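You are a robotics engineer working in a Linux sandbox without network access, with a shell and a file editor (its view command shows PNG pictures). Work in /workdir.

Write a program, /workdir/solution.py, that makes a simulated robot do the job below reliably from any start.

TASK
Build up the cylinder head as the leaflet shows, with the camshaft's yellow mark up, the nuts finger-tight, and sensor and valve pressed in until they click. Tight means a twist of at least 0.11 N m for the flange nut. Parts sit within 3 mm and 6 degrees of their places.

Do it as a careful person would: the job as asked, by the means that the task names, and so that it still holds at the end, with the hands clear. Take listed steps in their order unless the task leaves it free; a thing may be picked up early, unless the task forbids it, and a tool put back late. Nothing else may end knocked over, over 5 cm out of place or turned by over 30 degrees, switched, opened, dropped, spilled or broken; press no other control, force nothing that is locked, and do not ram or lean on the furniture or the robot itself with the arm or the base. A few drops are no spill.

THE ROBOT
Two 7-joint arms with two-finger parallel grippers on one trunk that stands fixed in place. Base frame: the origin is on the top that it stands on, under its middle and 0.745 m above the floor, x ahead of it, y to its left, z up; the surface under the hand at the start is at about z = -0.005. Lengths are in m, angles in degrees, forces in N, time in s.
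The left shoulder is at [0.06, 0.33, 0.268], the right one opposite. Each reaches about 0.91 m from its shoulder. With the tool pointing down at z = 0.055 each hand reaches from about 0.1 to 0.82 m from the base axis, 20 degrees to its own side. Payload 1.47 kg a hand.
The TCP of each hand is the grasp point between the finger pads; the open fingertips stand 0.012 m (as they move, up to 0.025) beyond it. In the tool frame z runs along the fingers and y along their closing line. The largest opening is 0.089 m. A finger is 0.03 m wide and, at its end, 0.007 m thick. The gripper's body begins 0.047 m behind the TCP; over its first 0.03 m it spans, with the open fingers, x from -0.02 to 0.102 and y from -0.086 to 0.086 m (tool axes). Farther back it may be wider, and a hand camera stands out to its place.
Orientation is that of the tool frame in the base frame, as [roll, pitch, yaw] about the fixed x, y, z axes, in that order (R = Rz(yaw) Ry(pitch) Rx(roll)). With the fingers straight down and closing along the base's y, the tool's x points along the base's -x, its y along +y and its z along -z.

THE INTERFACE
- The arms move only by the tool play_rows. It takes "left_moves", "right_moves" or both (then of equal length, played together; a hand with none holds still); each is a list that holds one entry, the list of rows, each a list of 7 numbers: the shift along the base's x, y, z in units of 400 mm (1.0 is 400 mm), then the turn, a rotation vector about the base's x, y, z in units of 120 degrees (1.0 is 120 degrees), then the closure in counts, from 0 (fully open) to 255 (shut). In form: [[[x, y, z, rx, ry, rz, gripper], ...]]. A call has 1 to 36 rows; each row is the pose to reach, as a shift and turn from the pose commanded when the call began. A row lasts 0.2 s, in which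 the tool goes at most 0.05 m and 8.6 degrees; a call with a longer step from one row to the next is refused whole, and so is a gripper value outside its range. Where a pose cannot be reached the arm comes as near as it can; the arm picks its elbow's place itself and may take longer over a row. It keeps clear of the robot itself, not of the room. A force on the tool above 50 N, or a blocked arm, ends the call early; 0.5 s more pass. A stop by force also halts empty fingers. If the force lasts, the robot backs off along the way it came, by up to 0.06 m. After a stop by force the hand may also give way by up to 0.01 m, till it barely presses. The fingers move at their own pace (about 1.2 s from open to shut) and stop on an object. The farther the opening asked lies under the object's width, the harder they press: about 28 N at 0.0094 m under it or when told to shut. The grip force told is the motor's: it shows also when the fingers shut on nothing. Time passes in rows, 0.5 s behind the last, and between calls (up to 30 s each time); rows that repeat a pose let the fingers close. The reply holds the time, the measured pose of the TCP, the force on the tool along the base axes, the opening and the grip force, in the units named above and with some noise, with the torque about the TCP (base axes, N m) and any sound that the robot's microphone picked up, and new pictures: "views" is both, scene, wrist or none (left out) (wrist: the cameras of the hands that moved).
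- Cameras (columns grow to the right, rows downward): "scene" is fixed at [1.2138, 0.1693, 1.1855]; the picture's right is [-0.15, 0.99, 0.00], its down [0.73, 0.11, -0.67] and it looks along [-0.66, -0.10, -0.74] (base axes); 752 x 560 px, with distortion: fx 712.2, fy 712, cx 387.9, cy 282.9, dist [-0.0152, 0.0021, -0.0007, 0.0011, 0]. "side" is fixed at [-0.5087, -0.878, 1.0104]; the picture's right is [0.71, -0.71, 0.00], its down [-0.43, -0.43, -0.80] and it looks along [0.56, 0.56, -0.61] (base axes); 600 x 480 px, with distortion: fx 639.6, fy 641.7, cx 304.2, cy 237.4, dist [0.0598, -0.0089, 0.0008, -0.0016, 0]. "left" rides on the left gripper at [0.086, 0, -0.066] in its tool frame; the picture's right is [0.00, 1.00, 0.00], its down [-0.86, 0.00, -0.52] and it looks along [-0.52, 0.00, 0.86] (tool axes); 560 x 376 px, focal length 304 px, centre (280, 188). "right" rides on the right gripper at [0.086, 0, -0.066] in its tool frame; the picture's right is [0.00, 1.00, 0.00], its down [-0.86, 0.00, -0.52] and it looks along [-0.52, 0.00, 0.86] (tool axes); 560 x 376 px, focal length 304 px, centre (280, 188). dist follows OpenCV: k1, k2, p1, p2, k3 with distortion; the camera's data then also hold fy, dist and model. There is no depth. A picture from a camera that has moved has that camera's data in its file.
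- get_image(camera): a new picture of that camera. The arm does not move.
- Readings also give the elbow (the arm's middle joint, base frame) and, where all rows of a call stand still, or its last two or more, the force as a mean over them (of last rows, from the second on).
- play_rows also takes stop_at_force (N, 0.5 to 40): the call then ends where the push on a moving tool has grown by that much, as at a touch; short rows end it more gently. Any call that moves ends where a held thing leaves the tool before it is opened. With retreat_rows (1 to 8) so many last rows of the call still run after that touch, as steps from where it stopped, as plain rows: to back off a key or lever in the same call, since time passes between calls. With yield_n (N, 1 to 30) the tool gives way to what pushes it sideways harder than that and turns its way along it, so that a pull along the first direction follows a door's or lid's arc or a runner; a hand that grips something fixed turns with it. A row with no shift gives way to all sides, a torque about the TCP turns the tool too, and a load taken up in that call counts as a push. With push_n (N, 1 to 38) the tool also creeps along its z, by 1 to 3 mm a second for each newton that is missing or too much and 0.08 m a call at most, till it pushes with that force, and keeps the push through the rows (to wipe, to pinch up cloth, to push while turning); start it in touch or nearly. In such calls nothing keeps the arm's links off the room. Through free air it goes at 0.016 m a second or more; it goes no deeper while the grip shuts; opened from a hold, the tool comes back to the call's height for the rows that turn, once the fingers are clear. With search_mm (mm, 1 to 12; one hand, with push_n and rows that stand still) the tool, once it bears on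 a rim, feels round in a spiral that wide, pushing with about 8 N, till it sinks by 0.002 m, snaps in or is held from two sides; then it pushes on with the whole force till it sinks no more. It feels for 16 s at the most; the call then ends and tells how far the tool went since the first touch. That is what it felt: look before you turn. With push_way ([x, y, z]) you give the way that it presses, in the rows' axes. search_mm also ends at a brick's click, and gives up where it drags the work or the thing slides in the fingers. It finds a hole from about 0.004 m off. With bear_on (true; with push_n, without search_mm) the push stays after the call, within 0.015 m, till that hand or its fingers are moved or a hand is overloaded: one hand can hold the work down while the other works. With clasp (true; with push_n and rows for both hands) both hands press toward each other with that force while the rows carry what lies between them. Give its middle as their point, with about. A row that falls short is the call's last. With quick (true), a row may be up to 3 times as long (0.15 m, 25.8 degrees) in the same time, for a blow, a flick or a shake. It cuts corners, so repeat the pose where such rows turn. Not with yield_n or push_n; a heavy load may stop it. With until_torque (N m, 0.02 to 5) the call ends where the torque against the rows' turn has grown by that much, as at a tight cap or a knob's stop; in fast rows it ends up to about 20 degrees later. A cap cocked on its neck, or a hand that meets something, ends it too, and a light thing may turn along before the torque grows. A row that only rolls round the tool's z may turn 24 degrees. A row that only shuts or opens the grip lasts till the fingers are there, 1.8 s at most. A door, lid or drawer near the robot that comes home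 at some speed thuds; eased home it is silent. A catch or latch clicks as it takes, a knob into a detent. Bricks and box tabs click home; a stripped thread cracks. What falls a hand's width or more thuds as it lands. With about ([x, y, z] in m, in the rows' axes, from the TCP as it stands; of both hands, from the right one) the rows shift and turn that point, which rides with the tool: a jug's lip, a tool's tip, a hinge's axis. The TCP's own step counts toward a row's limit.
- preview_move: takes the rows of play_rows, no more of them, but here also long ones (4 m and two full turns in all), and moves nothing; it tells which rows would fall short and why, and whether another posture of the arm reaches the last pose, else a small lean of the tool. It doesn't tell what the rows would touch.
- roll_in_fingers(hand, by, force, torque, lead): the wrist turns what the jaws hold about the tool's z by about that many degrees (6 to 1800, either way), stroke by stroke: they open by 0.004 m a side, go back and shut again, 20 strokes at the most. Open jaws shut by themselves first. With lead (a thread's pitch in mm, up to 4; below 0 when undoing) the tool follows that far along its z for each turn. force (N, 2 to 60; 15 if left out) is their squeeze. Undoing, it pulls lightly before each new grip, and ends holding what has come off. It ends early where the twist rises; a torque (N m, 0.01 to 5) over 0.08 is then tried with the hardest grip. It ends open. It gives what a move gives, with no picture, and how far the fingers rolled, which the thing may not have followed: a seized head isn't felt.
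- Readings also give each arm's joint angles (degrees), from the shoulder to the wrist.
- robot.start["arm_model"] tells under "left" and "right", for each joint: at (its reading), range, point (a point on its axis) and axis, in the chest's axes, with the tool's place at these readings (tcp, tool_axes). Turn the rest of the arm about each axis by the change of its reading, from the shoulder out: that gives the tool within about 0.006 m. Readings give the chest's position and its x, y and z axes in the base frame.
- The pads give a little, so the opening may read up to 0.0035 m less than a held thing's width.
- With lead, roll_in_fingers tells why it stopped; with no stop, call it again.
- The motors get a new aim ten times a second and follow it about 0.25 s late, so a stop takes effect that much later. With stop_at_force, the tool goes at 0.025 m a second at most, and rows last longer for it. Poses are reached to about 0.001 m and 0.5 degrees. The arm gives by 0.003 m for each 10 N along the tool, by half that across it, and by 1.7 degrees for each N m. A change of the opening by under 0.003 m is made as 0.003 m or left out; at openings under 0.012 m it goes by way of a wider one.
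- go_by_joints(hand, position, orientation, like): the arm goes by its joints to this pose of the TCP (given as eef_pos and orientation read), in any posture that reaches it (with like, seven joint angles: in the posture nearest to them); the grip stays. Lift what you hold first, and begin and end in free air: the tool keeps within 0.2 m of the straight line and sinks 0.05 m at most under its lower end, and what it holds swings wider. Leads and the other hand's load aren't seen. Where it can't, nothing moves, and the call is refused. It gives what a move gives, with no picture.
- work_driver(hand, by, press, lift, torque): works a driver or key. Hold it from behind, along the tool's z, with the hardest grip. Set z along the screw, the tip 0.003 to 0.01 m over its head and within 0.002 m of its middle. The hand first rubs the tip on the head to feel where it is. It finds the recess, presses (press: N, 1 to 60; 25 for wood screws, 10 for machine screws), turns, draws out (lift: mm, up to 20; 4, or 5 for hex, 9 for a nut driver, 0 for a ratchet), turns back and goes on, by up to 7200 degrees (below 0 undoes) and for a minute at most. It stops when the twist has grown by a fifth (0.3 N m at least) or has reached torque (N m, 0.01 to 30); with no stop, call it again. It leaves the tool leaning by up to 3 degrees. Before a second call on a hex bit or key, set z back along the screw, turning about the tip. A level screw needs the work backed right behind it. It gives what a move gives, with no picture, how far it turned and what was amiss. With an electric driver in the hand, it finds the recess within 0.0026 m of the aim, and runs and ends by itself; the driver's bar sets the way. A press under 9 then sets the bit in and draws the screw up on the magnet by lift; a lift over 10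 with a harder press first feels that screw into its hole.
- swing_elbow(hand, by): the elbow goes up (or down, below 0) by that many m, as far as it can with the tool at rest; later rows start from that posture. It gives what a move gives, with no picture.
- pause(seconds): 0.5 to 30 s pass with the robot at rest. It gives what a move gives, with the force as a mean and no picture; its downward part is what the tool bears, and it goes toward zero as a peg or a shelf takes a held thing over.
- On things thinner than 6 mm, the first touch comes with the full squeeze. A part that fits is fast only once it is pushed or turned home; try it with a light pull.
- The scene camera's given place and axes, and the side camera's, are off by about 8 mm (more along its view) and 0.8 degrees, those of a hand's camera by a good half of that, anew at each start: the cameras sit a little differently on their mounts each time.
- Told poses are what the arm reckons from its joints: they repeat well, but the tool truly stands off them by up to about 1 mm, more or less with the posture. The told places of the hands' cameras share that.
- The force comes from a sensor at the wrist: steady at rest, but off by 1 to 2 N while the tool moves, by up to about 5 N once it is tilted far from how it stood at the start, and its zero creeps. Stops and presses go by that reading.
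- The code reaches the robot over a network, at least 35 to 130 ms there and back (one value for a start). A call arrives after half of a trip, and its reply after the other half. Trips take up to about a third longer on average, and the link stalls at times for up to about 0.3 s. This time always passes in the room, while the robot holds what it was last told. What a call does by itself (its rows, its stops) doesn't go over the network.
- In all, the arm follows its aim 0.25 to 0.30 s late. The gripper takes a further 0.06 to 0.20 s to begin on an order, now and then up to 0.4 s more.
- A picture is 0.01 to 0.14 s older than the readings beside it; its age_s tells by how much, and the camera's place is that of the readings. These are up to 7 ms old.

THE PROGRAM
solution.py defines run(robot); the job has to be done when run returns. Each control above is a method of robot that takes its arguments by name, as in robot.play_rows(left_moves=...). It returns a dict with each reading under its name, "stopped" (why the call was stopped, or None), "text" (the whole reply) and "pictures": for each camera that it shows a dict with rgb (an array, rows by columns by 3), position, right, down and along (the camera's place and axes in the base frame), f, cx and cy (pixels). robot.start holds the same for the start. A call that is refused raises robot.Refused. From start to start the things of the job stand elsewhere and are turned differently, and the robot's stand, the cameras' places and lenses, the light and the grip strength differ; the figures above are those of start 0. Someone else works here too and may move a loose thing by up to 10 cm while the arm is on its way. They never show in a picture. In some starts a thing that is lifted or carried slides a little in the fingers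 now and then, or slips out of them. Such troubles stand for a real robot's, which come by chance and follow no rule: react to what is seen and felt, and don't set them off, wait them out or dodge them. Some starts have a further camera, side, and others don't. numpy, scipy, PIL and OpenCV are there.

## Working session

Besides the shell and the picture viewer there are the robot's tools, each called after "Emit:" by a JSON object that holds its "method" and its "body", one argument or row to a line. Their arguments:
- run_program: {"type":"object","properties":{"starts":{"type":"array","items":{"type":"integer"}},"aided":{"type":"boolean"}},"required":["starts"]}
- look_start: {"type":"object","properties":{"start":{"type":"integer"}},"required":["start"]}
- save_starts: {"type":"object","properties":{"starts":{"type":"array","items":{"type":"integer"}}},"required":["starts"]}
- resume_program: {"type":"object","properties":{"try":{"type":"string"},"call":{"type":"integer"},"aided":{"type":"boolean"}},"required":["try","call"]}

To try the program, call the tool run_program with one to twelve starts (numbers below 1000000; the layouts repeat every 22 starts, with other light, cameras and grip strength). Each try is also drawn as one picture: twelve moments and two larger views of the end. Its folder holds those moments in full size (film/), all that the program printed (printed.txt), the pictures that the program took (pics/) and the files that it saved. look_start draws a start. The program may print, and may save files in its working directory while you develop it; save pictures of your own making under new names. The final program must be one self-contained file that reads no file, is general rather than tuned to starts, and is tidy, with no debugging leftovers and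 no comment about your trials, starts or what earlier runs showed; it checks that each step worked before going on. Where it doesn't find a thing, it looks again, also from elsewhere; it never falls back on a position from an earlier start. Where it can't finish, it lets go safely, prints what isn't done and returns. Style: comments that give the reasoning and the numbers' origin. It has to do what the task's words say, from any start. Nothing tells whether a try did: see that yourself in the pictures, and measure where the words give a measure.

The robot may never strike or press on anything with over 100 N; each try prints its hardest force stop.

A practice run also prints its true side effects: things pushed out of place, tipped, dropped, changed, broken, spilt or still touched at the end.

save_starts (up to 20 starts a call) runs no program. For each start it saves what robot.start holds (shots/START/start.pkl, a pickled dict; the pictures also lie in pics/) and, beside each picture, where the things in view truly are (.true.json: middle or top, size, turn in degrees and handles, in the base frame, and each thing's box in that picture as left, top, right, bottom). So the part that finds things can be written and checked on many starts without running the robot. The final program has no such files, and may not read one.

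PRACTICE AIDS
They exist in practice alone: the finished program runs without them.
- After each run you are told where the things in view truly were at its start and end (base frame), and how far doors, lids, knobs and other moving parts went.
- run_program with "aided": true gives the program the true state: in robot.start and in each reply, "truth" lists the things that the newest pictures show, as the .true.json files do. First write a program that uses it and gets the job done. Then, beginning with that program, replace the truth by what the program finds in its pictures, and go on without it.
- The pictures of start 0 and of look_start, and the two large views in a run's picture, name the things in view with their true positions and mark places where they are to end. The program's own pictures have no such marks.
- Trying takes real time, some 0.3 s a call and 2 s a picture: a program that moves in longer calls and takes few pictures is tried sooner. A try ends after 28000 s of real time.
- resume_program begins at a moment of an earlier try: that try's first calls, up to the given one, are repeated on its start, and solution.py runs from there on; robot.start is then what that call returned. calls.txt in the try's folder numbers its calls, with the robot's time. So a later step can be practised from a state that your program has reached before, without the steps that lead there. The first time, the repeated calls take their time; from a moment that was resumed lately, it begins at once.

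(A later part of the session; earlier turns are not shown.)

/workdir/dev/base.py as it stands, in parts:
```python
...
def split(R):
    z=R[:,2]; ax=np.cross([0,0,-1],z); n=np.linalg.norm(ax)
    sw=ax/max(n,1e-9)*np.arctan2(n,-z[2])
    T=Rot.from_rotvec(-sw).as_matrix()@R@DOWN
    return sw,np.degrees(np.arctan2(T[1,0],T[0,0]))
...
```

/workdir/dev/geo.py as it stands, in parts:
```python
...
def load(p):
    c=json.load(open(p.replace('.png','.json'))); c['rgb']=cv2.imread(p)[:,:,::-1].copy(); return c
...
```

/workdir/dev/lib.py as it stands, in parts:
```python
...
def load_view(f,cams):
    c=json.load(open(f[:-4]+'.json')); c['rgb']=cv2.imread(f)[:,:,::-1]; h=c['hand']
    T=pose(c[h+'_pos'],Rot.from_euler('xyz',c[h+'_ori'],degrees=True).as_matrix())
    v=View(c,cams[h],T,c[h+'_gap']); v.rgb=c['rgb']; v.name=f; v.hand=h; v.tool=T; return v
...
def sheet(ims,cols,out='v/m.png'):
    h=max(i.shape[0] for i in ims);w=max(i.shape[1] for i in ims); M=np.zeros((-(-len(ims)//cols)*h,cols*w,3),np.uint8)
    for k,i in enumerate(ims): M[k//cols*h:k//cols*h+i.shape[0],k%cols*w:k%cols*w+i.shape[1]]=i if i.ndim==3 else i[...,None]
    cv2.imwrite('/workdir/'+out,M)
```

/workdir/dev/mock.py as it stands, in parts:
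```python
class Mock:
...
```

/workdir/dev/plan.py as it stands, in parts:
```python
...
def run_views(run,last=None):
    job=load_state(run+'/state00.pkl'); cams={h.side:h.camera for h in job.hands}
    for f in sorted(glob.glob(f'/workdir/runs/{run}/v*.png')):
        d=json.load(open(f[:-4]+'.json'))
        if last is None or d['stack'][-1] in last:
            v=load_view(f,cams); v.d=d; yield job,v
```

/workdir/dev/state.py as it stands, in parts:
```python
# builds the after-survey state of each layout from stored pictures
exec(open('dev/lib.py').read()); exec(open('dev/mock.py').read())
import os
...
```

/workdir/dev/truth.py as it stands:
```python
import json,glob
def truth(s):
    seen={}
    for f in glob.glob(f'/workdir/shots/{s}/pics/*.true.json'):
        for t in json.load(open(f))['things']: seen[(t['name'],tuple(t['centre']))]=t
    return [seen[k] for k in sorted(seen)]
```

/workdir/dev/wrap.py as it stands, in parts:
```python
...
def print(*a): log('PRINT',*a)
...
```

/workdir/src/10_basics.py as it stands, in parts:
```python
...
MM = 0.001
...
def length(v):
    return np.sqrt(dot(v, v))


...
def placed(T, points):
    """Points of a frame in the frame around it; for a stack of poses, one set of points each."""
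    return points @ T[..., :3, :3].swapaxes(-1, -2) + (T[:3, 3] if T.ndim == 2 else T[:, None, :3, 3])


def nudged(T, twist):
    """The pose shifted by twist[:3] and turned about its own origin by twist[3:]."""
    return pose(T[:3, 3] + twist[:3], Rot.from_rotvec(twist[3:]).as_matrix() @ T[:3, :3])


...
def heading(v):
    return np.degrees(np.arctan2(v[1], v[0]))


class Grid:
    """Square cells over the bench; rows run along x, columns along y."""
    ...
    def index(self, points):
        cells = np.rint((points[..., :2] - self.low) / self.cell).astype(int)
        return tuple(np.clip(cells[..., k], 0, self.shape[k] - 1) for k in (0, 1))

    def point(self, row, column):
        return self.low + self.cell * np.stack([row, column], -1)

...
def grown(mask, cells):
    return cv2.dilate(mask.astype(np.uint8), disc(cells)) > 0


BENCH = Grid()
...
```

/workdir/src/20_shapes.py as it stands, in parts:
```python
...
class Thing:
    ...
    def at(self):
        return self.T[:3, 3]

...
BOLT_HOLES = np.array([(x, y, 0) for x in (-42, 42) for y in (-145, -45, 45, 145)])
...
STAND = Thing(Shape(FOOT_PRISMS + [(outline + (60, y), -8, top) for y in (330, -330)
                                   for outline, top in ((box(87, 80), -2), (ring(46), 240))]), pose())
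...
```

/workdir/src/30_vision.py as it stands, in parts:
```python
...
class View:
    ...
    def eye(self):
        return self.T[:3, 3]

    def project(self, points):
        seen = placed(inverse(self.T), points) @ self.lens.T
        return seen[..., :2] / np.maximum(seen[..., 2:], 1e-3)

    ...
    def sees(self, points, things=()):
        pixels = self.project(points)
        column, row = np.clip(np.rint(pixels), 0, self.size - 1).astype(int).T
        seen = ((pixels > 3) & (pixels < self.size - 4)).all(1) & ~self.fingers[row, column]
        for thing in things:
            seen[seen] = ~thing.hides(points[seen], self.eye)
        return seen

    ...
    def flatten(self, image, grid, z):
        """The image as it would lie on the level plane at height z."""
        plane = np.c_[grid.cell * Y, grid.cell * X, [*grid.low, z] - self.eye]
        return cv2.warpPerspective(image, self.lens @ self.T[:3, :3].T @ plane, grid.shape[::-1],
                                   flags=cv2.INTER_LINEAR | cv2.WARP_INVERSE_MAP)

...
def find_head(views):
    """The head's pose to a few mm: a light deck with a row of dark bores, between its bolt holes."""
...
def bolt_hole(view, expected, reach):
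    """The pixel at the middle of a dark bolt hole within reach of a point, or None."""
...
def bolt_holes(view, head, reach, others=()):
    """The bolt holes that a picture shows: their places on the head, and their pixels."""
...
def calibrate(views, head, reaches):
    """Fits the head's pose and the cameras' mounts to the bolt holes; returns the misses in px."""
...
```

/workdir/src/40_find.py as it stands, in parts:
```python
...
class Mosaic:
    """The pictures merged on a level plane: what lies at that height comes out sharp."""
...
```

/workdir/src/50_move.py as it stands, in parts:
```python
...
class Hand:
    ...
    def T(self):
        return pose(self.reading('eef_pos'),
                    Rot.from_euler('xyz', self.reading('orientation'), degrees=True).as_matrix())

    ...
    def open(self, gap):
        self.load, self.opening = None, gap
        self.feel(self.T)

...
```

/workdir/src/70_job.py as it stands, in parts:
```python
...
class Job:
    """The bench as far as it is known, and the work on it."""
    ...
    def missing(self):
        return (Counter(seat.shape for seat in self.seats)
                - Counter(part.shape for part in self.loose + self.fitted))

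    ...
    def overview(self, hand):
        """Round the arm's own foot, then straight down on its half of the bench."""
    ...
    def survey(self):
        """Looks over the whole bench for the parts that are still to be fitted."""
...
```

```bash
cd /workdir; cat src/30_vision.py src/35_fit.py
```

```text
# ---------------------------------------------------------------------------- pictures

class Camera:
    """What is learnt about a hand's camera: its error on the mount, and how it renders colours."""

    def __init__(self):
        self.mount = np.zeros(6)
        self.grey = np.zeros(3)
        self.bench = np.zeros(3)


class View:
    """A picture as three log channels: brightness, green against red, and red against blue."""

    def __init__(self, picture, camera, tool, gap):
        self.camera = camera
        self.told = frame(picture['position'], [picture[k] for k in ('right', 'down', 'along')])
        self.lens = np.array([[picture['f'], 0, picture['cx']], [0, picture['f'], picture['cy']], UP])
        # The 10 grey levels keep the grain of dark pixels from swamping their colour.
        red, green, blue = cv2.split(np.log(picture['rgb'].astype(np.float32) + 10))
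        self.colour = cv2.merge([(red + green + blue) / 3, green - red, red - blue])
        self.size, self.burnt_out = np.array(red.shape[::-1]), picture['rgb'][..., 0] > 248
        self.fingers = grown(self.outline([Thing(jaws(gap), tool)]), 5)

    @property
    def T(self):
        return self.told @ nudged(np.eye(4), self.camera.mount)

    @property
    def eye(self):
        return self.T[:3, 3]

    def project(self, points):
        seen = placed(inverse(self.T), points) @ self.lens.T
        return seen[..., :2] / np.maximum(seen[..., 2:], 1e-3)

    def outline(self, things):
        clouds = [self.project(cloud) for thing in things for cloud in thing.clouds()]
        return hull_mask(self.size[::-1], clouds)

    def sees(self, points, things=()):
        pixels = self.project(points)
        column, row = np.clip(np.rint(pixels), 0, self.size - 1).astype(int).T
        seen = ((pixels > 3) & (pixels < self.size - 4)).all(1) & ~self.fingers[row, column]
        for thing in things:
            seen[seen] = ~thing.hides(points[seen], self.eye)
        return seen

    def sample(self, pixels):
        return cv2.remap(self.colour, pixels.astype(np.float32), None, cv2.INTER_LINEAR,
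                         borderMode=cv2.BORDER_REPLICATE)

    def flatten(self, image, grid, z):
        """The image as it would lie on the level plane at height z."""
        plane = np.c_[grid.cell * Y, grid.cell * X, [*grid.low, z] - self.eye]
        return cv2.warpPerspective(image, self.lens @ self.T[:3, :3].T @ plane, grid.shape[::-1],
                                   flags=cv2.INTER_LINEAR | cv2.WARP_INVERSE_MAP)

    def shadow(self, things, grid, z):
        """The cells of the level plane at height z that lie behind the things."""
        eye, cast = self.eye, []
        for cloud in (cloud for thing in things for cloud in thing.clouds()):
            if cloud[:, 2].max() > z:
                drop = eye[2] - np.clip(cloud[:, 2:], z, eye[2] - 0.01)
                cast.append(eye + (cloud - eye) * (eye[2] - z) / drop)
        return grid.cover(cast)


def peaks(scores, spacing):
    """The local maxima over a stack of maps, highest first: the score, its map and its cell."""
    top = scores.max(0)
    cells = zip(*np.nonzero((top == ndimage.maximum_filter(top, spacing)) & (top > 0)))
    return sorted(((top[cell], scores[:, cell[0], cell[1]].argmax(), cell) for cell in cells),
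                  reverse=True)


def find_head(views):
    """The head's pose to a few mm: a light deck with a row of dark bores, between its bolt holes."""
    grid, z = Grid((0.12, -0.6), (0.78, 0.6), 0.003), (DECK - 5) * MM
    total, count = np.zeros(grid.shape, np.float32), np.full(grid.shape, 1e-3, np.float32)
    for view in views:
        usable = (~view.fingers).astype(np.float32)
        light = view.colour[..., 0] - np.median(view.colour[..., 0])
        total += view.flatten(light * usable, grid, z)
        count += view.flatten(usable, grid, z)
    patch = Grid((-0.06, -0.165), (0.06, 0.165), grid.cell)
    dark = Shape([(ring(13, 0, y), 0, 0) for y in INLET_BORES + EXHAUST_BORES]
                 + [(ring(6, x, y), 0, 0) for x, y in [*BOLT_HOLES[:, :2], SENSOR_BOSS, VALVE_BOSS]])
    yaws = range(-30, 31)
    scores = np.array([
        cv2.matchTemplate(total / count, cv2.blur(pattern, (3, 3)), cv2.TM_CCOEFF) for pattern in
        (np.float32(~patch.cover(Thing(dark, spin(UP, yaw)).clouds())) for yaw in yaws)])
    heads = [Thing(HEAD, pose((*grid.point(*cell) - patch.low, z)) @ spin(UP, yaws[best]))
             for _, best, cell in peaks(scores, 15)[:5]]
    return max(heads, key=lambda head: sum(len(bolt_holes(view, head, 0.014)[0]) for view in views))


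def bolt_hole(view, expected, reach):
    """The pixel at the middle of a dark bolt hole within reach of a point, or None."""
    half = 0.008 + reach
    grid = Grid(expected[:2] - half, expected[:2] + half, 0.0004)
    radius = np.hypot(*np.mgrid[-20:21, -20:21]) * grid.cell
    pattern = np.clip((radius - 0.005) / 0.001, -1, 1).astype(np.float32)
    flat = view.flatten(view.colour, grid, expected[2])[..., 0]
    score = cv2.matchTemplate(np.exp(flat), pattern, cv2.TM_CCOEFF_NORMED,
                              mask=np.float32(radius < 0.008))
    score = np.nan_to_num(score, posinf=0, neginf=0)
    i, j = np.unravel_index(score.argmax(), score.shape)
    if not 0.8 < score[i, j] < 1 or min(i, j) == 0 or max(i, j) == len(score) - 1:
        return None
    between = [(a - c) / (2 * (a - 2 * b + c))
               for a, b, c in (score[i - 1:i + 2, j], score[i, j - 1:j + 2])]
    return view.project([*grid.point(i + 20 + between[0], j + 20 + between[1]), expected[2]])


def bolt_holes(view, head, reach, others=()):
    """The bolt holes that a picture shows: their places on the head, and their pixels."""
    holes = BOLT_HOLES * MM
    holes = holes[view.sees(placed(head.T, holes), [head, STAND, *others])]
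    found = [(hole, bolt_hole(view, placed(head.T, hole), reach)) for hole in holes]
    found = [(hole, pixel) for hole, pixel in found if pixel is not None]
    return [np.array([pair[k] for pair in found]).reshape(-1, 3 - k) for k in (0, 1)]


def calibrate(views, head, reaches):
    """Fits the head's pose and the cameras' mounts to the bolt holes; returns the misses in px."""
    cameras = list(dict.fromkeys(view.camera for view in views))
    for reach in reaches:
        start = head.T
        seen = [(view, *bolt_holes(view, head, reach)) for view in views]
        seen = [entry for entry in seen if len(entry[1])]

        def misses(x):
            head.T = nudged(start, [*x[:3], 0, 0, x[3]])
            for camera, mount in zip(cameras, x[4:].reshape(-1, 6)):
                camera.mount = mount
            # Mounts are off by about 4 mm and 0.5 degrees; that much counts as 0.2 px.
            prior = x[4:].reshape(-1, 6) * np.repeat([50, 22], 3)
            return np.concatenate([(view.project(placed(head.T, holes)) - pixels).ravel()
                                   for view, holes, pixels in seen] + [prior.ravel()])

        guess = np.concatenate([np.zeros(4)] + [camera.mount for camera in cameras])
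        left = misses(least_squares(misses, guess, loss='soft_l1', f_scale=0.5, x_scale=MM).x)
    return length(left[:-6 * len(cameras)].reshape(-1, 2))


class EdgeScan:
    """A thing's edges as one picture should show them, and the edges that it does show nearby."""

    STEP = 0.5

    def __init__(self, thing, view, twists, others):
        edges = thing.shape.edges(placed(inverse(thing.T), view.eye))
        start, end = (placed(thing.T, points) for points in edges)
        span = view.project(end) - view.project(start)
        pieces = np.clip(np.ceil(length(span) / 4), 1, 80).astype(int)
        edge = np.repeat(np.arange(len(span)), pieces)
        share = np.concatenate([(np.arange(n) + 0.5) / n for n in pieces])
        points = start[edge] + share[:, None] * (end - start)[edge]
        seen = view.sees(points, [thing, *others])
        points, edge = points[seen], edge[seen]
        self.weight = (length(span) / pieces)[edge]
        if len(points):
            pixels, along = view.project(points), unit(span[edge])
            across = along[:, ::-1] * [1, -1]
            self.rates = np.array([
                dot(view.project(points + t[:3] + np.cross(t[3:], points - thing.at)) - pixels, across)
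                for t in twists])
            self.half = int(min(1.2 * length(self.rates.T).max() + 4, 60) / self.STEP)
            self.peaks = self.scan(view, pixels, along, across)

    def scan(self, view, pixels, along, across):
        """Edge strength, 0 to 1, across each sample; zero except where the change is steepest."""
        offsets = self.STEP * np.arange(-self.half, self.half + 1)
        lines = pixels[:, None] + offsets[:, None] * across[:, None]
        # Shadows change brightness but not colour, so colour counts for more.
        before, on, after = (view.sample(lines + side * along[:, None]) * np.float32([1, 2, 1])
                             for side in (-1.2, 0, 1.2))
        slope = length(ndimage.gaussian_filter1d(before + on + after, 1.6, 1, 1)) / 3 / self.STEP
        askew = length(ndimage.gaussian_filter1d(after - before, 1.6, 1)) / 2.4
        strength = np.maximum(slope**2 - 2 * askew**2, 0)
        return (slope == ndimage.maximum_filter1d(slope, 3, 1)) * strength / (strength + 0.04**2)

    def blur(self, pixels):
        reach = int(3 * pixels / self.STEP)
        falloff = -0.5 * (np.arange(-reach, reach + 1) * self.STEP / pixels)**2
        self.ridges = np.exp(ndimage.grey_dilation(np.log(self.peaks + 1e-4), structure=falloff[None]))

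    def matched(self, amounts):
        """The length of edge, in px, that is borne out after so much of each twist."""
        place = np.clip(amounts @ self.rates / self.STEP + self.half, 0, 2 * self.half - 0.01)
        low, rows = place.astype(int), np.arange(len(self.weight))
        below, above = self.ridges[rows, low], self.ridges[rows, low + 1]
        return (below + (above - below) * (place - low)) @ self.weight


def freedom(shift=0.0, rise=0.0, turns=()):
    """Twists for a fit: a level shift, a change of height, and turns as (axis, degrees)."""
    twists = [np.r_[size * way, 0, 0, 0] for size, way in ((shift, X), (shift, Y), (rise, UP)) if size]
    return np.array(twists + [np.r_[0, 0, 0, np.radians(size) * axis] for axis, size in turns])


def fit(thing, views, twists, others=()):
    """Moves a thing, within the twists, onto its edges in the pictures.

    Returns the share of its visible edges that the pictures bear out, and their length in px.
    """
    random = np.random.default_rng(0)
    for scale, sharpness, tries in ((1, 1.6, 400), (0.4, 1.0, 150), (0.15, 0.7, 50)):
        scans = [EdgeScan(thing, view, twists * scale, others) for view in views]
        scans = [scan for scan in scans if len(scan.weight)]
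        if not scans:
            return 0, 0
        for scan in scans:
            scan.blur(sharpness)
        best = np.zeros(len(twists))
        for spread, count in ((1, tries), (0.4, 50), (0.2, 40), (0.08, 30)):
            amounts = np.r_[[best], best + random.uniform(-spread, spread, (count, len(twists)))]
            matched = sum(scan.matched(amounts) for scan in scans)
            best = amounts[matched.argmax()]
        thing.T = nudged(thing.T, best @ twists * scale)
    visible = sum(scan.weight.sum() for scan in scans)
    return matched.max() / visible, visible
```

```bash
cd /workdir; cat > dev/sv.py <<'E'
exec(open('dev/lib.py').read()); exec(open('dev/mock.py').read())
def survey_of(run):
    s=int(run.split('start')[1])
    job=Job(Mock(s%22)); cams={h.side:h.camera for h in job.hands}
    V=[]
    for f in sorted(glob.glob(f'runs/{run}/v*.png')):
        d=json.load(open(f[:-4]+'.json'))
        if d['stack']!=['begin','survey']: break
        v=load_view(f,cams); v.d=d; V.append(v)
    far=[v for v in V if v.eye[2]>.36 and V.index(v)<20]; near=[v for v in V if v not in far]
    job.overview=lambda hand:[v for v in far if v.hand==hand.side]
    job.round_the_head=lambda hand:[v for v in near if v.hand==hand.side]
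    return job,V
E
cat > dev/t10.py <<'E'
exec(open('dev/sv.py').read())
ims=[]
for run in sys.argv[1:]:
    job,V=survey_of(run); job.inspect=lambda p:False
    job.survey(); print(run,len(V),{k.name:v for k,v in job.missing().items()},[(h.camera.grey,h.camera.bench) for h in job.hands])
    m=Mosaic(V,BENCH,job.floor+.01,[job.head,STAND])
    a=np.uint8(np.clip(m.colour[...,0]*80+100,0,255)); im=np.dstack([a,a,a]); im[~job.bench,2]=255; im[job.clutter>0,0]=255; im[job.tall,1]=200
    ims+=[im,V[3].rgb[:,:,::-1],V[15].rgb[:,:,::-1]]
sheet(ims,3)
E
timeout 300 python dev/t10.py 036_start28 036_start33
```

```text
036_start28 32 {'inlet tappet': 4, 'exhaust tappet': 4, 'camshaft': 1, 'bearing cap': 1, 'valve': 1, 'sensor': 1} [(array([ 4.8653, -0.126 ,  0.2302], dtype=float32), array([4.7078, 0.0809, 0.149 ], dtype=float32)), (array([ 5.1355, -0.0077,  0.145 ], dtype=float32), array([4.9026, 0.2038, 0.0801], dtype=float32))]
036_start33 32 {'inlet tappet': 4, 'exhaust tappet': 4, 'camshaft': 1, 'flange nut': 1, 'valve': 1, 'sensor': 1} [(array([ 4.8608, -0.0968,  0.2036], dtype=float32), array([4.8448, 0.1036, 0.1966], dtype=float32)), (array([ 5.0022, -0.0904,  0.2015], dtype=float32), array([4.7151, 0.1448, 0.1724], dtype=float32))]
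```

View /workdir/v/m.png

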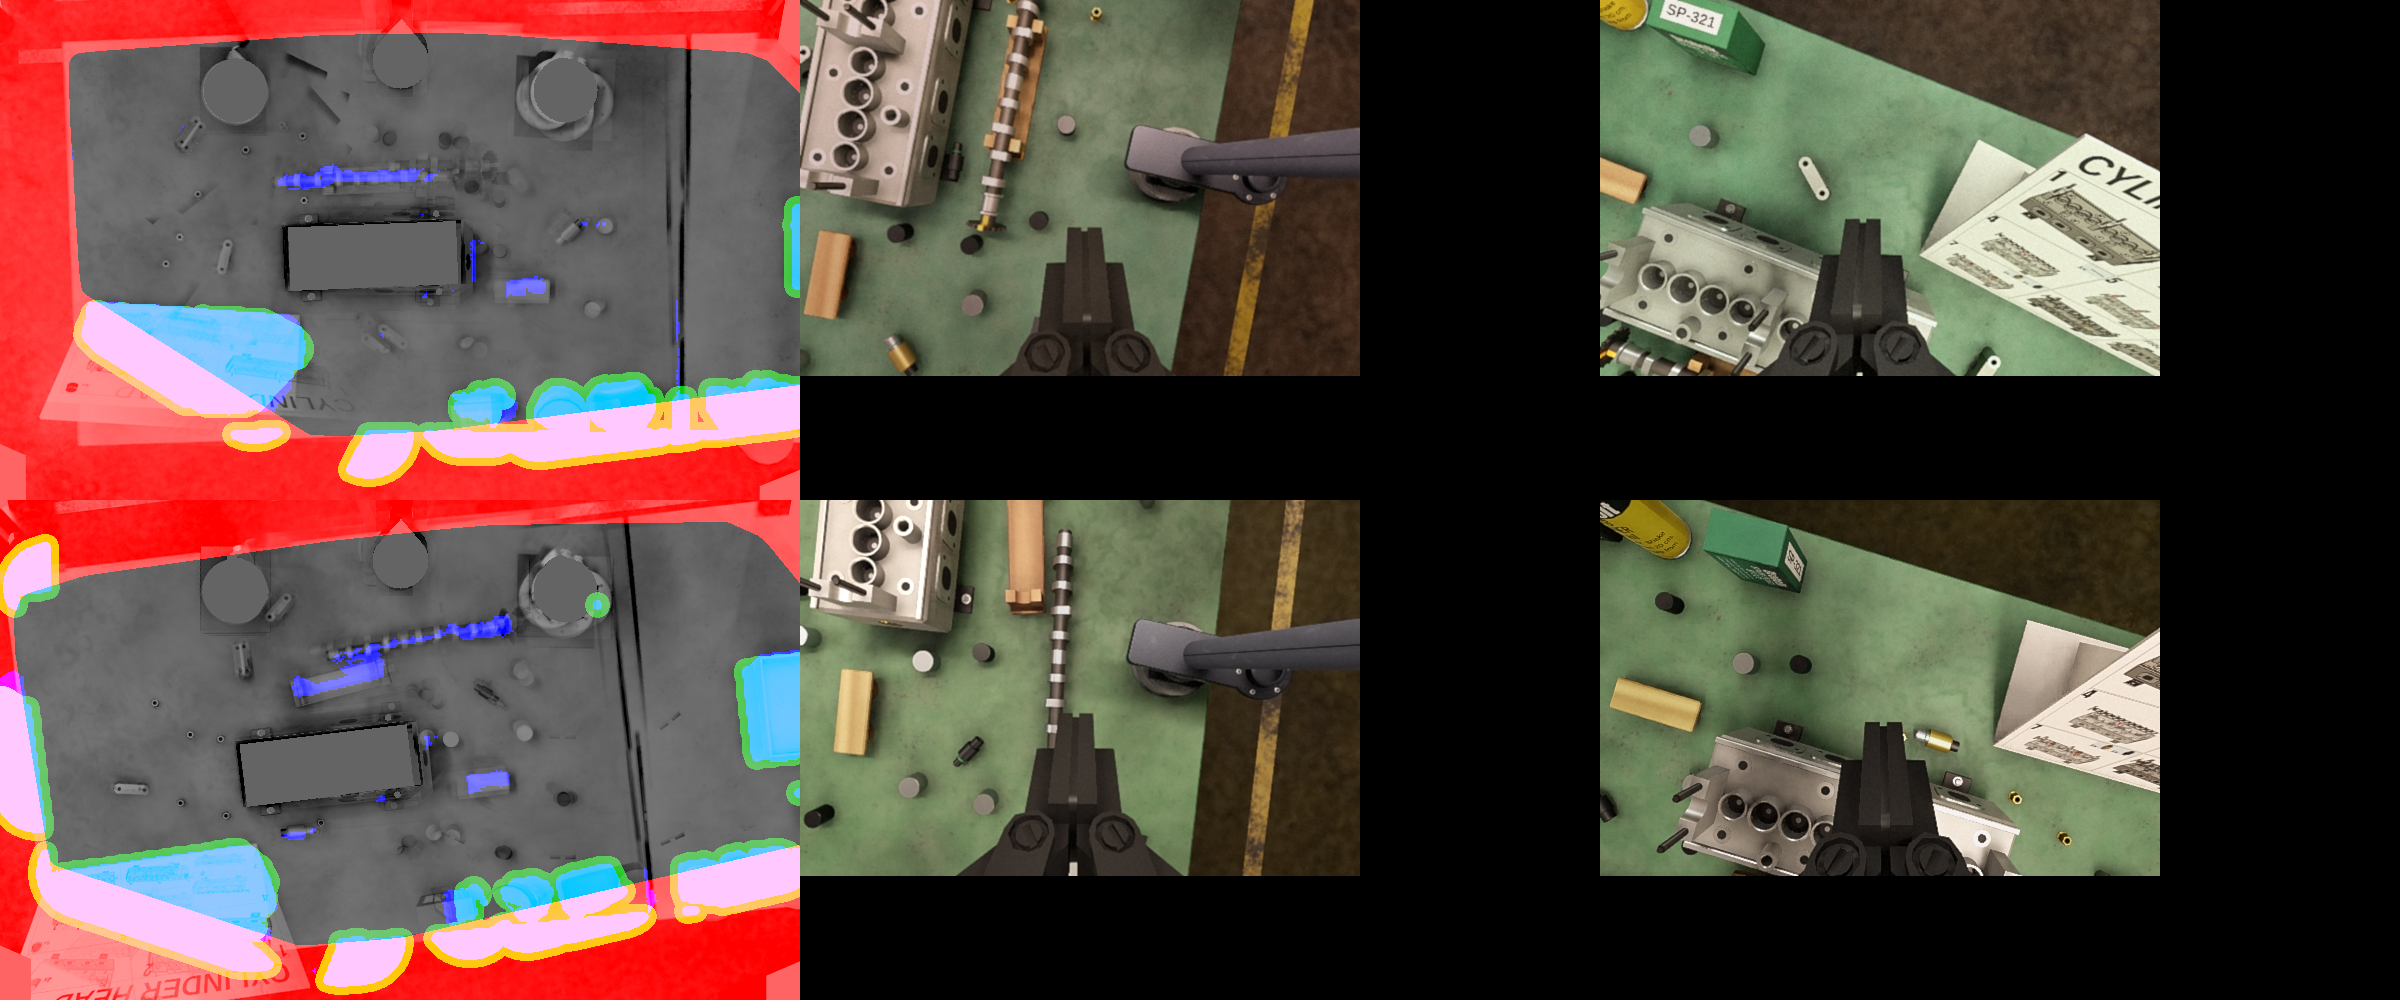

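```bash
cd /workdir; cat > dev/t11.py <<'E'
exec(open('dev/sv.py').read())
for run in sys.argv[1:]:
    job,V=survey_of(run)
    far=[v for h in job.hands for v in job.overview(h)]
    head=find_head(far); print(run,len(far),head.at,heading(head.T[:3,0]))
    def rep():
        print('   ',head.at,[(h.side,(h.camera.mount[:3]*1000).round(1).tolist(),np.degrees(h.camera.mount[3:]).round(2).tolist()) for h in job.hands])
    for reach in (.014,.005,.003):
        print('  ',reach,[len(bolt_holes(v,head,reach)[0]) for v in far])
        m=calibrate(far,head,(reach,)); print('   inl',(m<1).sum(),len(m)); rep()
    for reach in (.004,.002):
        print('  ',reach,[len(bolt_holes(v,head,reach)[0]) for v in V])
        m=calibrate(V,head,(reach,)); print('   inl',(m<1).sum(),len(m)); rep()
E
timeout 300 python dev/t11.py 036_start28 036_start33 036_start23
```

```text
036_start28 20 [ 0.39   -0.033   0.0935] 3.0000000000000004
   0.014 [0, 0, 0, 0, 1, 0, 1, 0, 0, 0, 0, 1, 1, 5, 7, 4, 3, 2, 0, 0]
   inl 25 25
    [ 0.3886 -0.0527  0.0989] [('left', [13.6, -11.2, -1.8], [1.37, 0.82, 2.51]), ('right', [6.2, 4.0, 7.4], [-0.26, 0.43, 0.16])]
   0.005 [0, 0, 0, 1, 1, 0, 1, 0, 0, 0, 2, 1, 1, 6, 7, 4, 3, 2, 0, 0]
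   inl 29 29
    [ 0.3885 -0.0527  0.0988] [('left', [14.0, -5.1, -1.6], [2.21, 0.82, 2.39]), ('right', [6.3, 3.9, 7.5], [-0.28, 0.41, 0.15])]
   0.003 [0, 0, 0, 1, 1, 0, 1, 0, 0, 0, 2, 1, 1, 6, 7, 4, 3, 2, 0, 0]
   inl 29 29
    [ 0.3885 -0.0527  0.0988] [('left', [13.9, -5.1, -1.6], [2.2, 0.82, 2.39]), ('right', [6.3, 3.9, 7.5], [-0.28, 0.41, 0.15])]
   0.004 [0, 0, 0, 1, 1, 0, 1, 0, 0, 0, 2, 1, 1, 6, 7, 4, 3, 2, 0, 0, 4, 2, 4, 4, 4, 4, 0, 0, 0, 0, 0, 0]
   inl 50 51
    [ 0.389  -0.0523  0.0982] [('left', [13.5, -5.3, -1.0], [2.19, 0.83, 2.31]), ('right', [5.9, 2.6, 7.8], [-0.39, 0.46, 0.17])]
   0.002 [0, 0, 0, 1, 1, 0, 1, 0, 0, 0, 2, 1, 1, 6, 7, 4, 3, 2, 0, 0, 4, 2, 4, 4, 4, 4, 0, 0, 0, 0, 0, 0]
   inl 50 51
    [ 0.389  -0.0523  0.0982] [('left', [13.5, -5.3, -1.0], [2.18, 0.83, 2.31]), ('right', [5.9, 2.6, 7.9], [-0.39, 0.46, 0.17])]
036_start33 20 [ 0.411  -0.126   0.0935] 9.999999999999998
   0.014 [0, 0, 0, 1, 0, 0, 0, 0, 0, 0, 3, 2, 1, 2, 3, 2, 4, 2, 0, 2]
   inl 22 22
    [ 0.4064 -0.1414  0.0965] [('left', [6.6, -7.4, -0.2], [0.76, 0.65, 0.82]), ('right', [-0.5, 3.6, 12.5], [0.22, 0.24, 0.16])]
   0.005 [0, 0, 0, 1, 0, 0, 0, 0, 0, 0, 4, 2, 2, 5, 8, 4, 5, 2, 0, 2]
   inl 35 35
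    [ 0.4064 -0.1415  0.0967] [('left', [6.6, -7.5, -0.2], [0.77, 0.65, 0.82]), ('right', [-0.1, 3.9, 12.5], [0.27, 0.19, 0.17])]
   0.003 [0, 0, 0, 1, 0, 0, 0, 0, 0, 0, 4, 2, 2, 5, 8, 4, 5, 2, 0, 2]
   inl 35 35
    [ 0.4064 -0.1415  0.0967] [('left', [6.6, -7.5, -0.2], [0.77, 0.65, 0.82]), ('right', [-0.1, 3.9, 12.5], [0.27, 0.19, 0.17])]
   0.004 [0, 0, 0, 1, 0, 0, 0, 0, 0, 0, 4, 2, 2, 5, 8, 4, 5, 2, 0, 2, 5, 2, 4, 4, 5, 4, 0, 0, 0, 0, 0, 0]
   inl 59 59
    [ 0.4065 -0.1415  0.0965] [('left', [6.6, -7.5, -0.2], [0.76, 0.66, 0.82]), ('right', [-0.7, 3.4, 12.7], [0.2, 0.25, 0.18])]
   0.002 [0, 0, 0, 1, 0, 0, 0, 0, 0, 0, 4, 2, 2, 5, 8, 4, 5, 2, 0, 2, 5, 2, 4, 4, 5, 4, 0, 0, 0, 0, 0, 0]
   inl 59 59
    [ 0.4065 -0.1415  0.0965] [('left', [6.6, -7.5, -0.2], [0.76, 0.66, 0.82]), ('right', [-0.7, 3.4, 12.7], [0.2, 0.25, 0.18])]
036_start23 20 [0.366  0.066  0.0935] -5.0
   0.014 [1, 2, 1, 7, 7, 3, 5, 1, 0, 0, 1, 0, 0, 5, 5, 4, 1, 0, 0, 0]
   inl 41 43
    [0.3725 0.0673 0.0908] [('left', [-2.5, -7.0, -16.7], [-0.34, -0.16, 0.07]), ('right', [-3.3, -3.6, 0.5], [0.14, 0.05, 0.12])]
   0.005 [4, 2, 1, 8, 8, 4, 6, 3, 0, 1, 1, 0, 0, 5, 5, 4, 1, 0, 0, 0]
   inl 51 53
    [0.3726 0.0672 0.0907] [('left', [-2.5, -7.1, -16.7], [-0.33, -0.16, 0.08]), ('right', [-3.1, -3.5, 0.8], [0.14, 0.04, 0.13])]
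   0.003 [4, 2, 1, 8, 8, 4, 6, 3, 0, 1, 0, 0, 0, 5, 5, 4, 1, 0, 0, 0]
   inl 51 52
    [0.3727 0.0671 0.0907] [('left', [-2.5, -7.2, -16.8], [-0.34, -0.16, 0.07]), ('right', [-3.2, -2.1, 0.8], [0.34, 0.05, 0.15])]
   0.004 [4, 2, 1, 8, 8, 4, 6, 3, 0, 1, 0, 0, 0, 5, 5, 4, 1, 0, 0, 0, 5, 2, 4, 4, 6, 4, 5, 2, 4, 3, 5, 4]
   inl 86 100
    [0.3727 0.0672 0.0913] [('left', [-3.3, -7.3, -17.3], [-0.36, -0.09, 0.1]), ('right', [-3.1, -2.7, -0.6], [0.25, -0.02, 0.25])]
   0.002 [4, 2, 1, 8, 8, 4, 6, 3, 0, 1, 0, 0, 0, 5, 5, 3, 1, 0, 0, 0, 5, 1, 2, 4, 6, 4, 5, 2, 4, 3, 5, 4]
   inl 82 96
    [0.3728 0.0672 0.0913] [('left', [-3.3, -7.4, -17.4], [-0.35, -0.09, 0.1]), ('right', [-3.0, -3.0, -0.6], [0.22, -0.02, 0.24])]
```

```bash
cd /workdir; cat dev/ed.py; grep -n "BOLT_HOLES" src/*.py; cat > /tmp/e.py <<'E'
exec(open('dev/ed.py').read())
s=open('src/30_vision.py').read()
a=s.index('def bolt_hole('); b=s.index('def calibrate(')
s=s[:a]+'''def hole_scores(view, expected, reach):
    """How much each place within reach of a point looks like a dark bolt hole, 10 mm across."""
    grid = Grid(expected[:2] - 0.008 - reach, expected[:2] + 0.0082 + reach, 0.0004)
    radius = np.hypot(*np.mgrid[-20:21, -20:21]) * grid.cell
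    pattern = np.clip((radius - 0.005) / 0.001, -1, 1).astype(np.float32)
    flat = view.flatten(view.colour, grid, expected[2])[..., 0]
    score = cv2.matchTemplate(np.exp(flat), pattern, cv2.TM_CCOEFF_NORMED,
                              mask=np.float32(radius < 0.008))
    return np.where(abs(score) < 1, score, 0), grid


def bolt_holes(view, head, reach):
    """The bolt holes that a picture shows: their places on the head, and their pixels."""
    holes = BOLT_HOLES * MM
    holes = holes[view.sees(placed(head.T, holes), [head, STAND])]
    maps = [hole_scores(view, placed(head.T, hole), reach) for hole in holes]
    # The deck has other dark spots, but only the holes are all off by much the same (4 mm).
    agreed = sum(grown(score > 0.8, 10) * 1 for score, _ in maps)
    places, pixels = [], []
    for hole, (score, grid) in zip(holes, maps):
        i, j = np.unravel_index((score * grown(agreed == agreed.max(), 10)).argmax(), score.shape)
        around = score[max(i - 1, 0):i + 2, max(j - 1, 0):j + 2]
        if around.size == 9 and score[i, j] == around.max() > 0.8:
            di, dj = ((a - c) / (2 * (a - 2 * b + c)) for a, b, c in (around[:, 1], around[1]))
            places.append(hole)
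            pixels.append(view.project([*grid.point(i + 20 + di, j + 20 + dj), head.at[2]]))
    # Over a wide reach, fewer than three holes may agree by chance.
    enough = len(places) if len(places) > 2 or reach < 0.01 else 0
    return np.array(places[:enough]), np.array(pixels[:enough])


'''+s[b:]
s=s.replace("len(bolt_holes(view, head, 0.014)[0])","len(bolt_holes(view, head, 0.03)[0])")
a=s.index('def calibrate(')
s=s[:a]+'''def calibrate(views, head):
    """Fits the head's pose and the cameras' mounts to the bolt holes.

    Returns, for each camera, how many of the holes it then shows within a pixel of their places.
    """
    cameras = list(dict.fromkeys(view.camera for view in views))
    for reach in (0.03, 0.03, 0.005, 0.002):
        start = head.T
        seen = [(view, *bolt_holes(view, head, reach)) for view in views]
        seen = [entry for entry in seen if len(entry[1])]

        def misses(x):
            head.T = nudged(start, [*x[:3], 0, 0, x[3]])
            for camera, mount in zip(cameras, x[4:].reshape(-1, 6)):
                camera.mount = mount
            # Mounts are off by about 4 mm and 0.5 degrees; that much counts as 0.2 px.
            prior = x[4:].reshape(-1, 6) * np.repeat([50, 22], 3)
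            return np.concatenate([(view.project(placed(head.T, holes)) - pixels).ravel()
                                   for view, holes, pixels in seen] + [prior.ravel()])

        guess = np.concatenate([np.zeros(4)] + [camera.mount for camera in cameras])
        left = misses(least_squares(misses, guess, loss='soft_l1', f_scale=0.5, x_scale=MM).x)
    seen_by = [view.camera for view, holes, _ in seen for _ in holes]
    return Counter(itertools.compress(seen_by, length(left.reshape(-1, 2)) < 1))


'''
open('src/30_vision.py','w').write(s)
E
cp -r src src_bak_ctx10; python /tmp/e.py; grep -n "class Grid" -A32 src/*.py; grep -n "^def grown" -A6 src/*.py; grep -n "^BOLT_HOLES" -B3 -A5 src/20*.py; ls survey
```

```text
def sub(f,a,b):
    import glob
    f=glob.glob(f'/workdir/src/{f}*.py')[0] if '/' not in f else f
    s=open(f).read(); assert s.count(a)==1,(f,a,s.count(a)); open(f,'w').write(s.replace(a,b))
def redef(f,name,new):
    import glob,re
    f=glob.glob(f'/workdir/src/{f}*.py')[0]; L=open(f).read().split('\n')
    i=[k for k,l in enumerate(L) if re.match(rf'\s*(def|class) {name}\b',l)]; assert len(i)==1,(name,i); i=i[0]
    ind=len(L[i])-len(L[i].lstrip()); j=i+1
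    while j<len(L) and (not L[j].strip() or len(L[j])-len(L[j].lstrip())>ind): j+=1
    while not L[j-1].strip(): j-=1
    if not new:
        while j<len(L) and not L[j].strip(): j+=1
    open(f,'w').write('\n'.join(L[:i]+(new.strip('\n').split('\n') if new else [])+L[j:]))
src/20_shapes.py:97:BOLT_HOLES = np.array([(x, y, 0) for x in (-42, 42) for y in (-145, -45, 45, 145)])
src/20_shapes.py:112:    [circle(radius, 0, x, y) for x, y, _ in BOLT_HOLES for radius in (5.2, 10)])
src/30_vision.py:88:                 + [(ring(6, x, y), 0, 0) for x, y in [*BOLT_HOLES[:, :2], SENSOR_BOSS, VALVE_BOSS]])
src/30_vision.py:118:    holes = BOLT_HOLES * MM
src/10_basics.py:110:class Grid:
src/10_basics.py-111-    """Square cells over the bench; rows run along x, columns along y."""
src/10_basics.py-112-
src/10_basics.py-113-    def __init__(self, low=(-0.12, -0.80), high=(0.88, 0.80), cell=0.002):
src/10_basics.py-114-        self.low, self.cell = np.array(low), cell
src/10_basics.py-115-        self.shape = tuple(np.round((high - self.low) / cell).astype(int))
src/10_basics.py-116-
src/10_basics.py-117-    def index(self, points):
src/10_basics.py-118-        cells = np.rint((points[..., :2] - self.low) / self.cell).astype(int)
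src/10_basics.py-119-        return tuple(np.clip(cells[..., k], 0, self.shape[k] - 1) for k in (0, 1))
src/10_basics.py-120-
src/10_basics.py-121-    def point(self, row, column):
src/10_basics.py-122-        return self.low + self.cell * np.stack([row, column], -1)
src/10_basics.py-123-
src/10_basics.py-124-    def cover(self, clouds):
src/10_basics.py-125-        """The cells under the convex hulls of some clouds of points."""
src/10_basics.py-126-        return hull_mask(self.shape, [((c[:, :2] - self.low) / self.cell)[:, ::-1] for c in clouds])
src/10_basics.py-127-
src/10_basics.py-128-
src/10_basics.py-129-def hull_mask(shape, clouds):
src/10_basics.py-130-    mask = np.zeros(shape, np.uint8)
src/10_basics.py-131-    for cloud in clouds:
src/10_basics.py-132-        corners = np.rint(np.clip(cloud, -4000, 4000) * 8).astype(np.int32)
src/10_basics.py-133-        cv2.fillConvexPoly(mask, cv2.convexHull(corners), 1, shift=3)
src/10_basics.py-134-    return mask > 0
src/10_basics.py-135-
src/10_basics.py-136-
src/10_basics.py-137-def disc(cells):
src/10_basics.py-138-    return np.uint8(np.hypot(*np.mgrid[-cells:cells + 1, -cells:cells + 1]) <= cells + 0.3)
src/10_basics.py-139-
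src/10_basics.py-140-
src/10_basics.py-141-def grown(mask, cells):
src/10_basics.py-142-    return cv2.dilate(mask.astype(np.uint8), disc(cells)) > 0
src/10_basics.py:141:def grown(mask, cells):
src/10_basics.py-142-    return cv2.dilate(mask.astype(np.uint8), disc(cells)) > 0
src/10_basics.py-143-
src/10_basics.py-144-
src/10_basics.py-145-BENCH = Grid()
src/10_basics.py-146-
src/10_basics.py-147-
94-
95-# The head's frame: origin in the middle of its deck, x away from the robot, y along the camshaft.
96-DECK = 98.5
97:BOLT_HOLES = np.array([(x, y, 0) for x in (-42, 42) for y in (-145, -45, 45, 145)])
98-INLET_BORES, EXHAUST_BORES = (-101, -65, 65, 101), (-137, -30, 30, 137)
99-BEARINGS = (0, 167, -167)
100-STUDS = [(x, y) for y in BEARINGS for x in (-24, 24)]
101-SENSOR_BOSS, VALVE_BOSS = (-44, -83), (-44, 83)
102-PEDESTALS = [(box(33, 9, 0, y), 0, 42) for y in BEARINGS]
0
1
10
100
102
103
106
11
111
112
115
116
12
13
14
15
16
17
18
19
2
20
21
3
4
5
6
7
8
9
```

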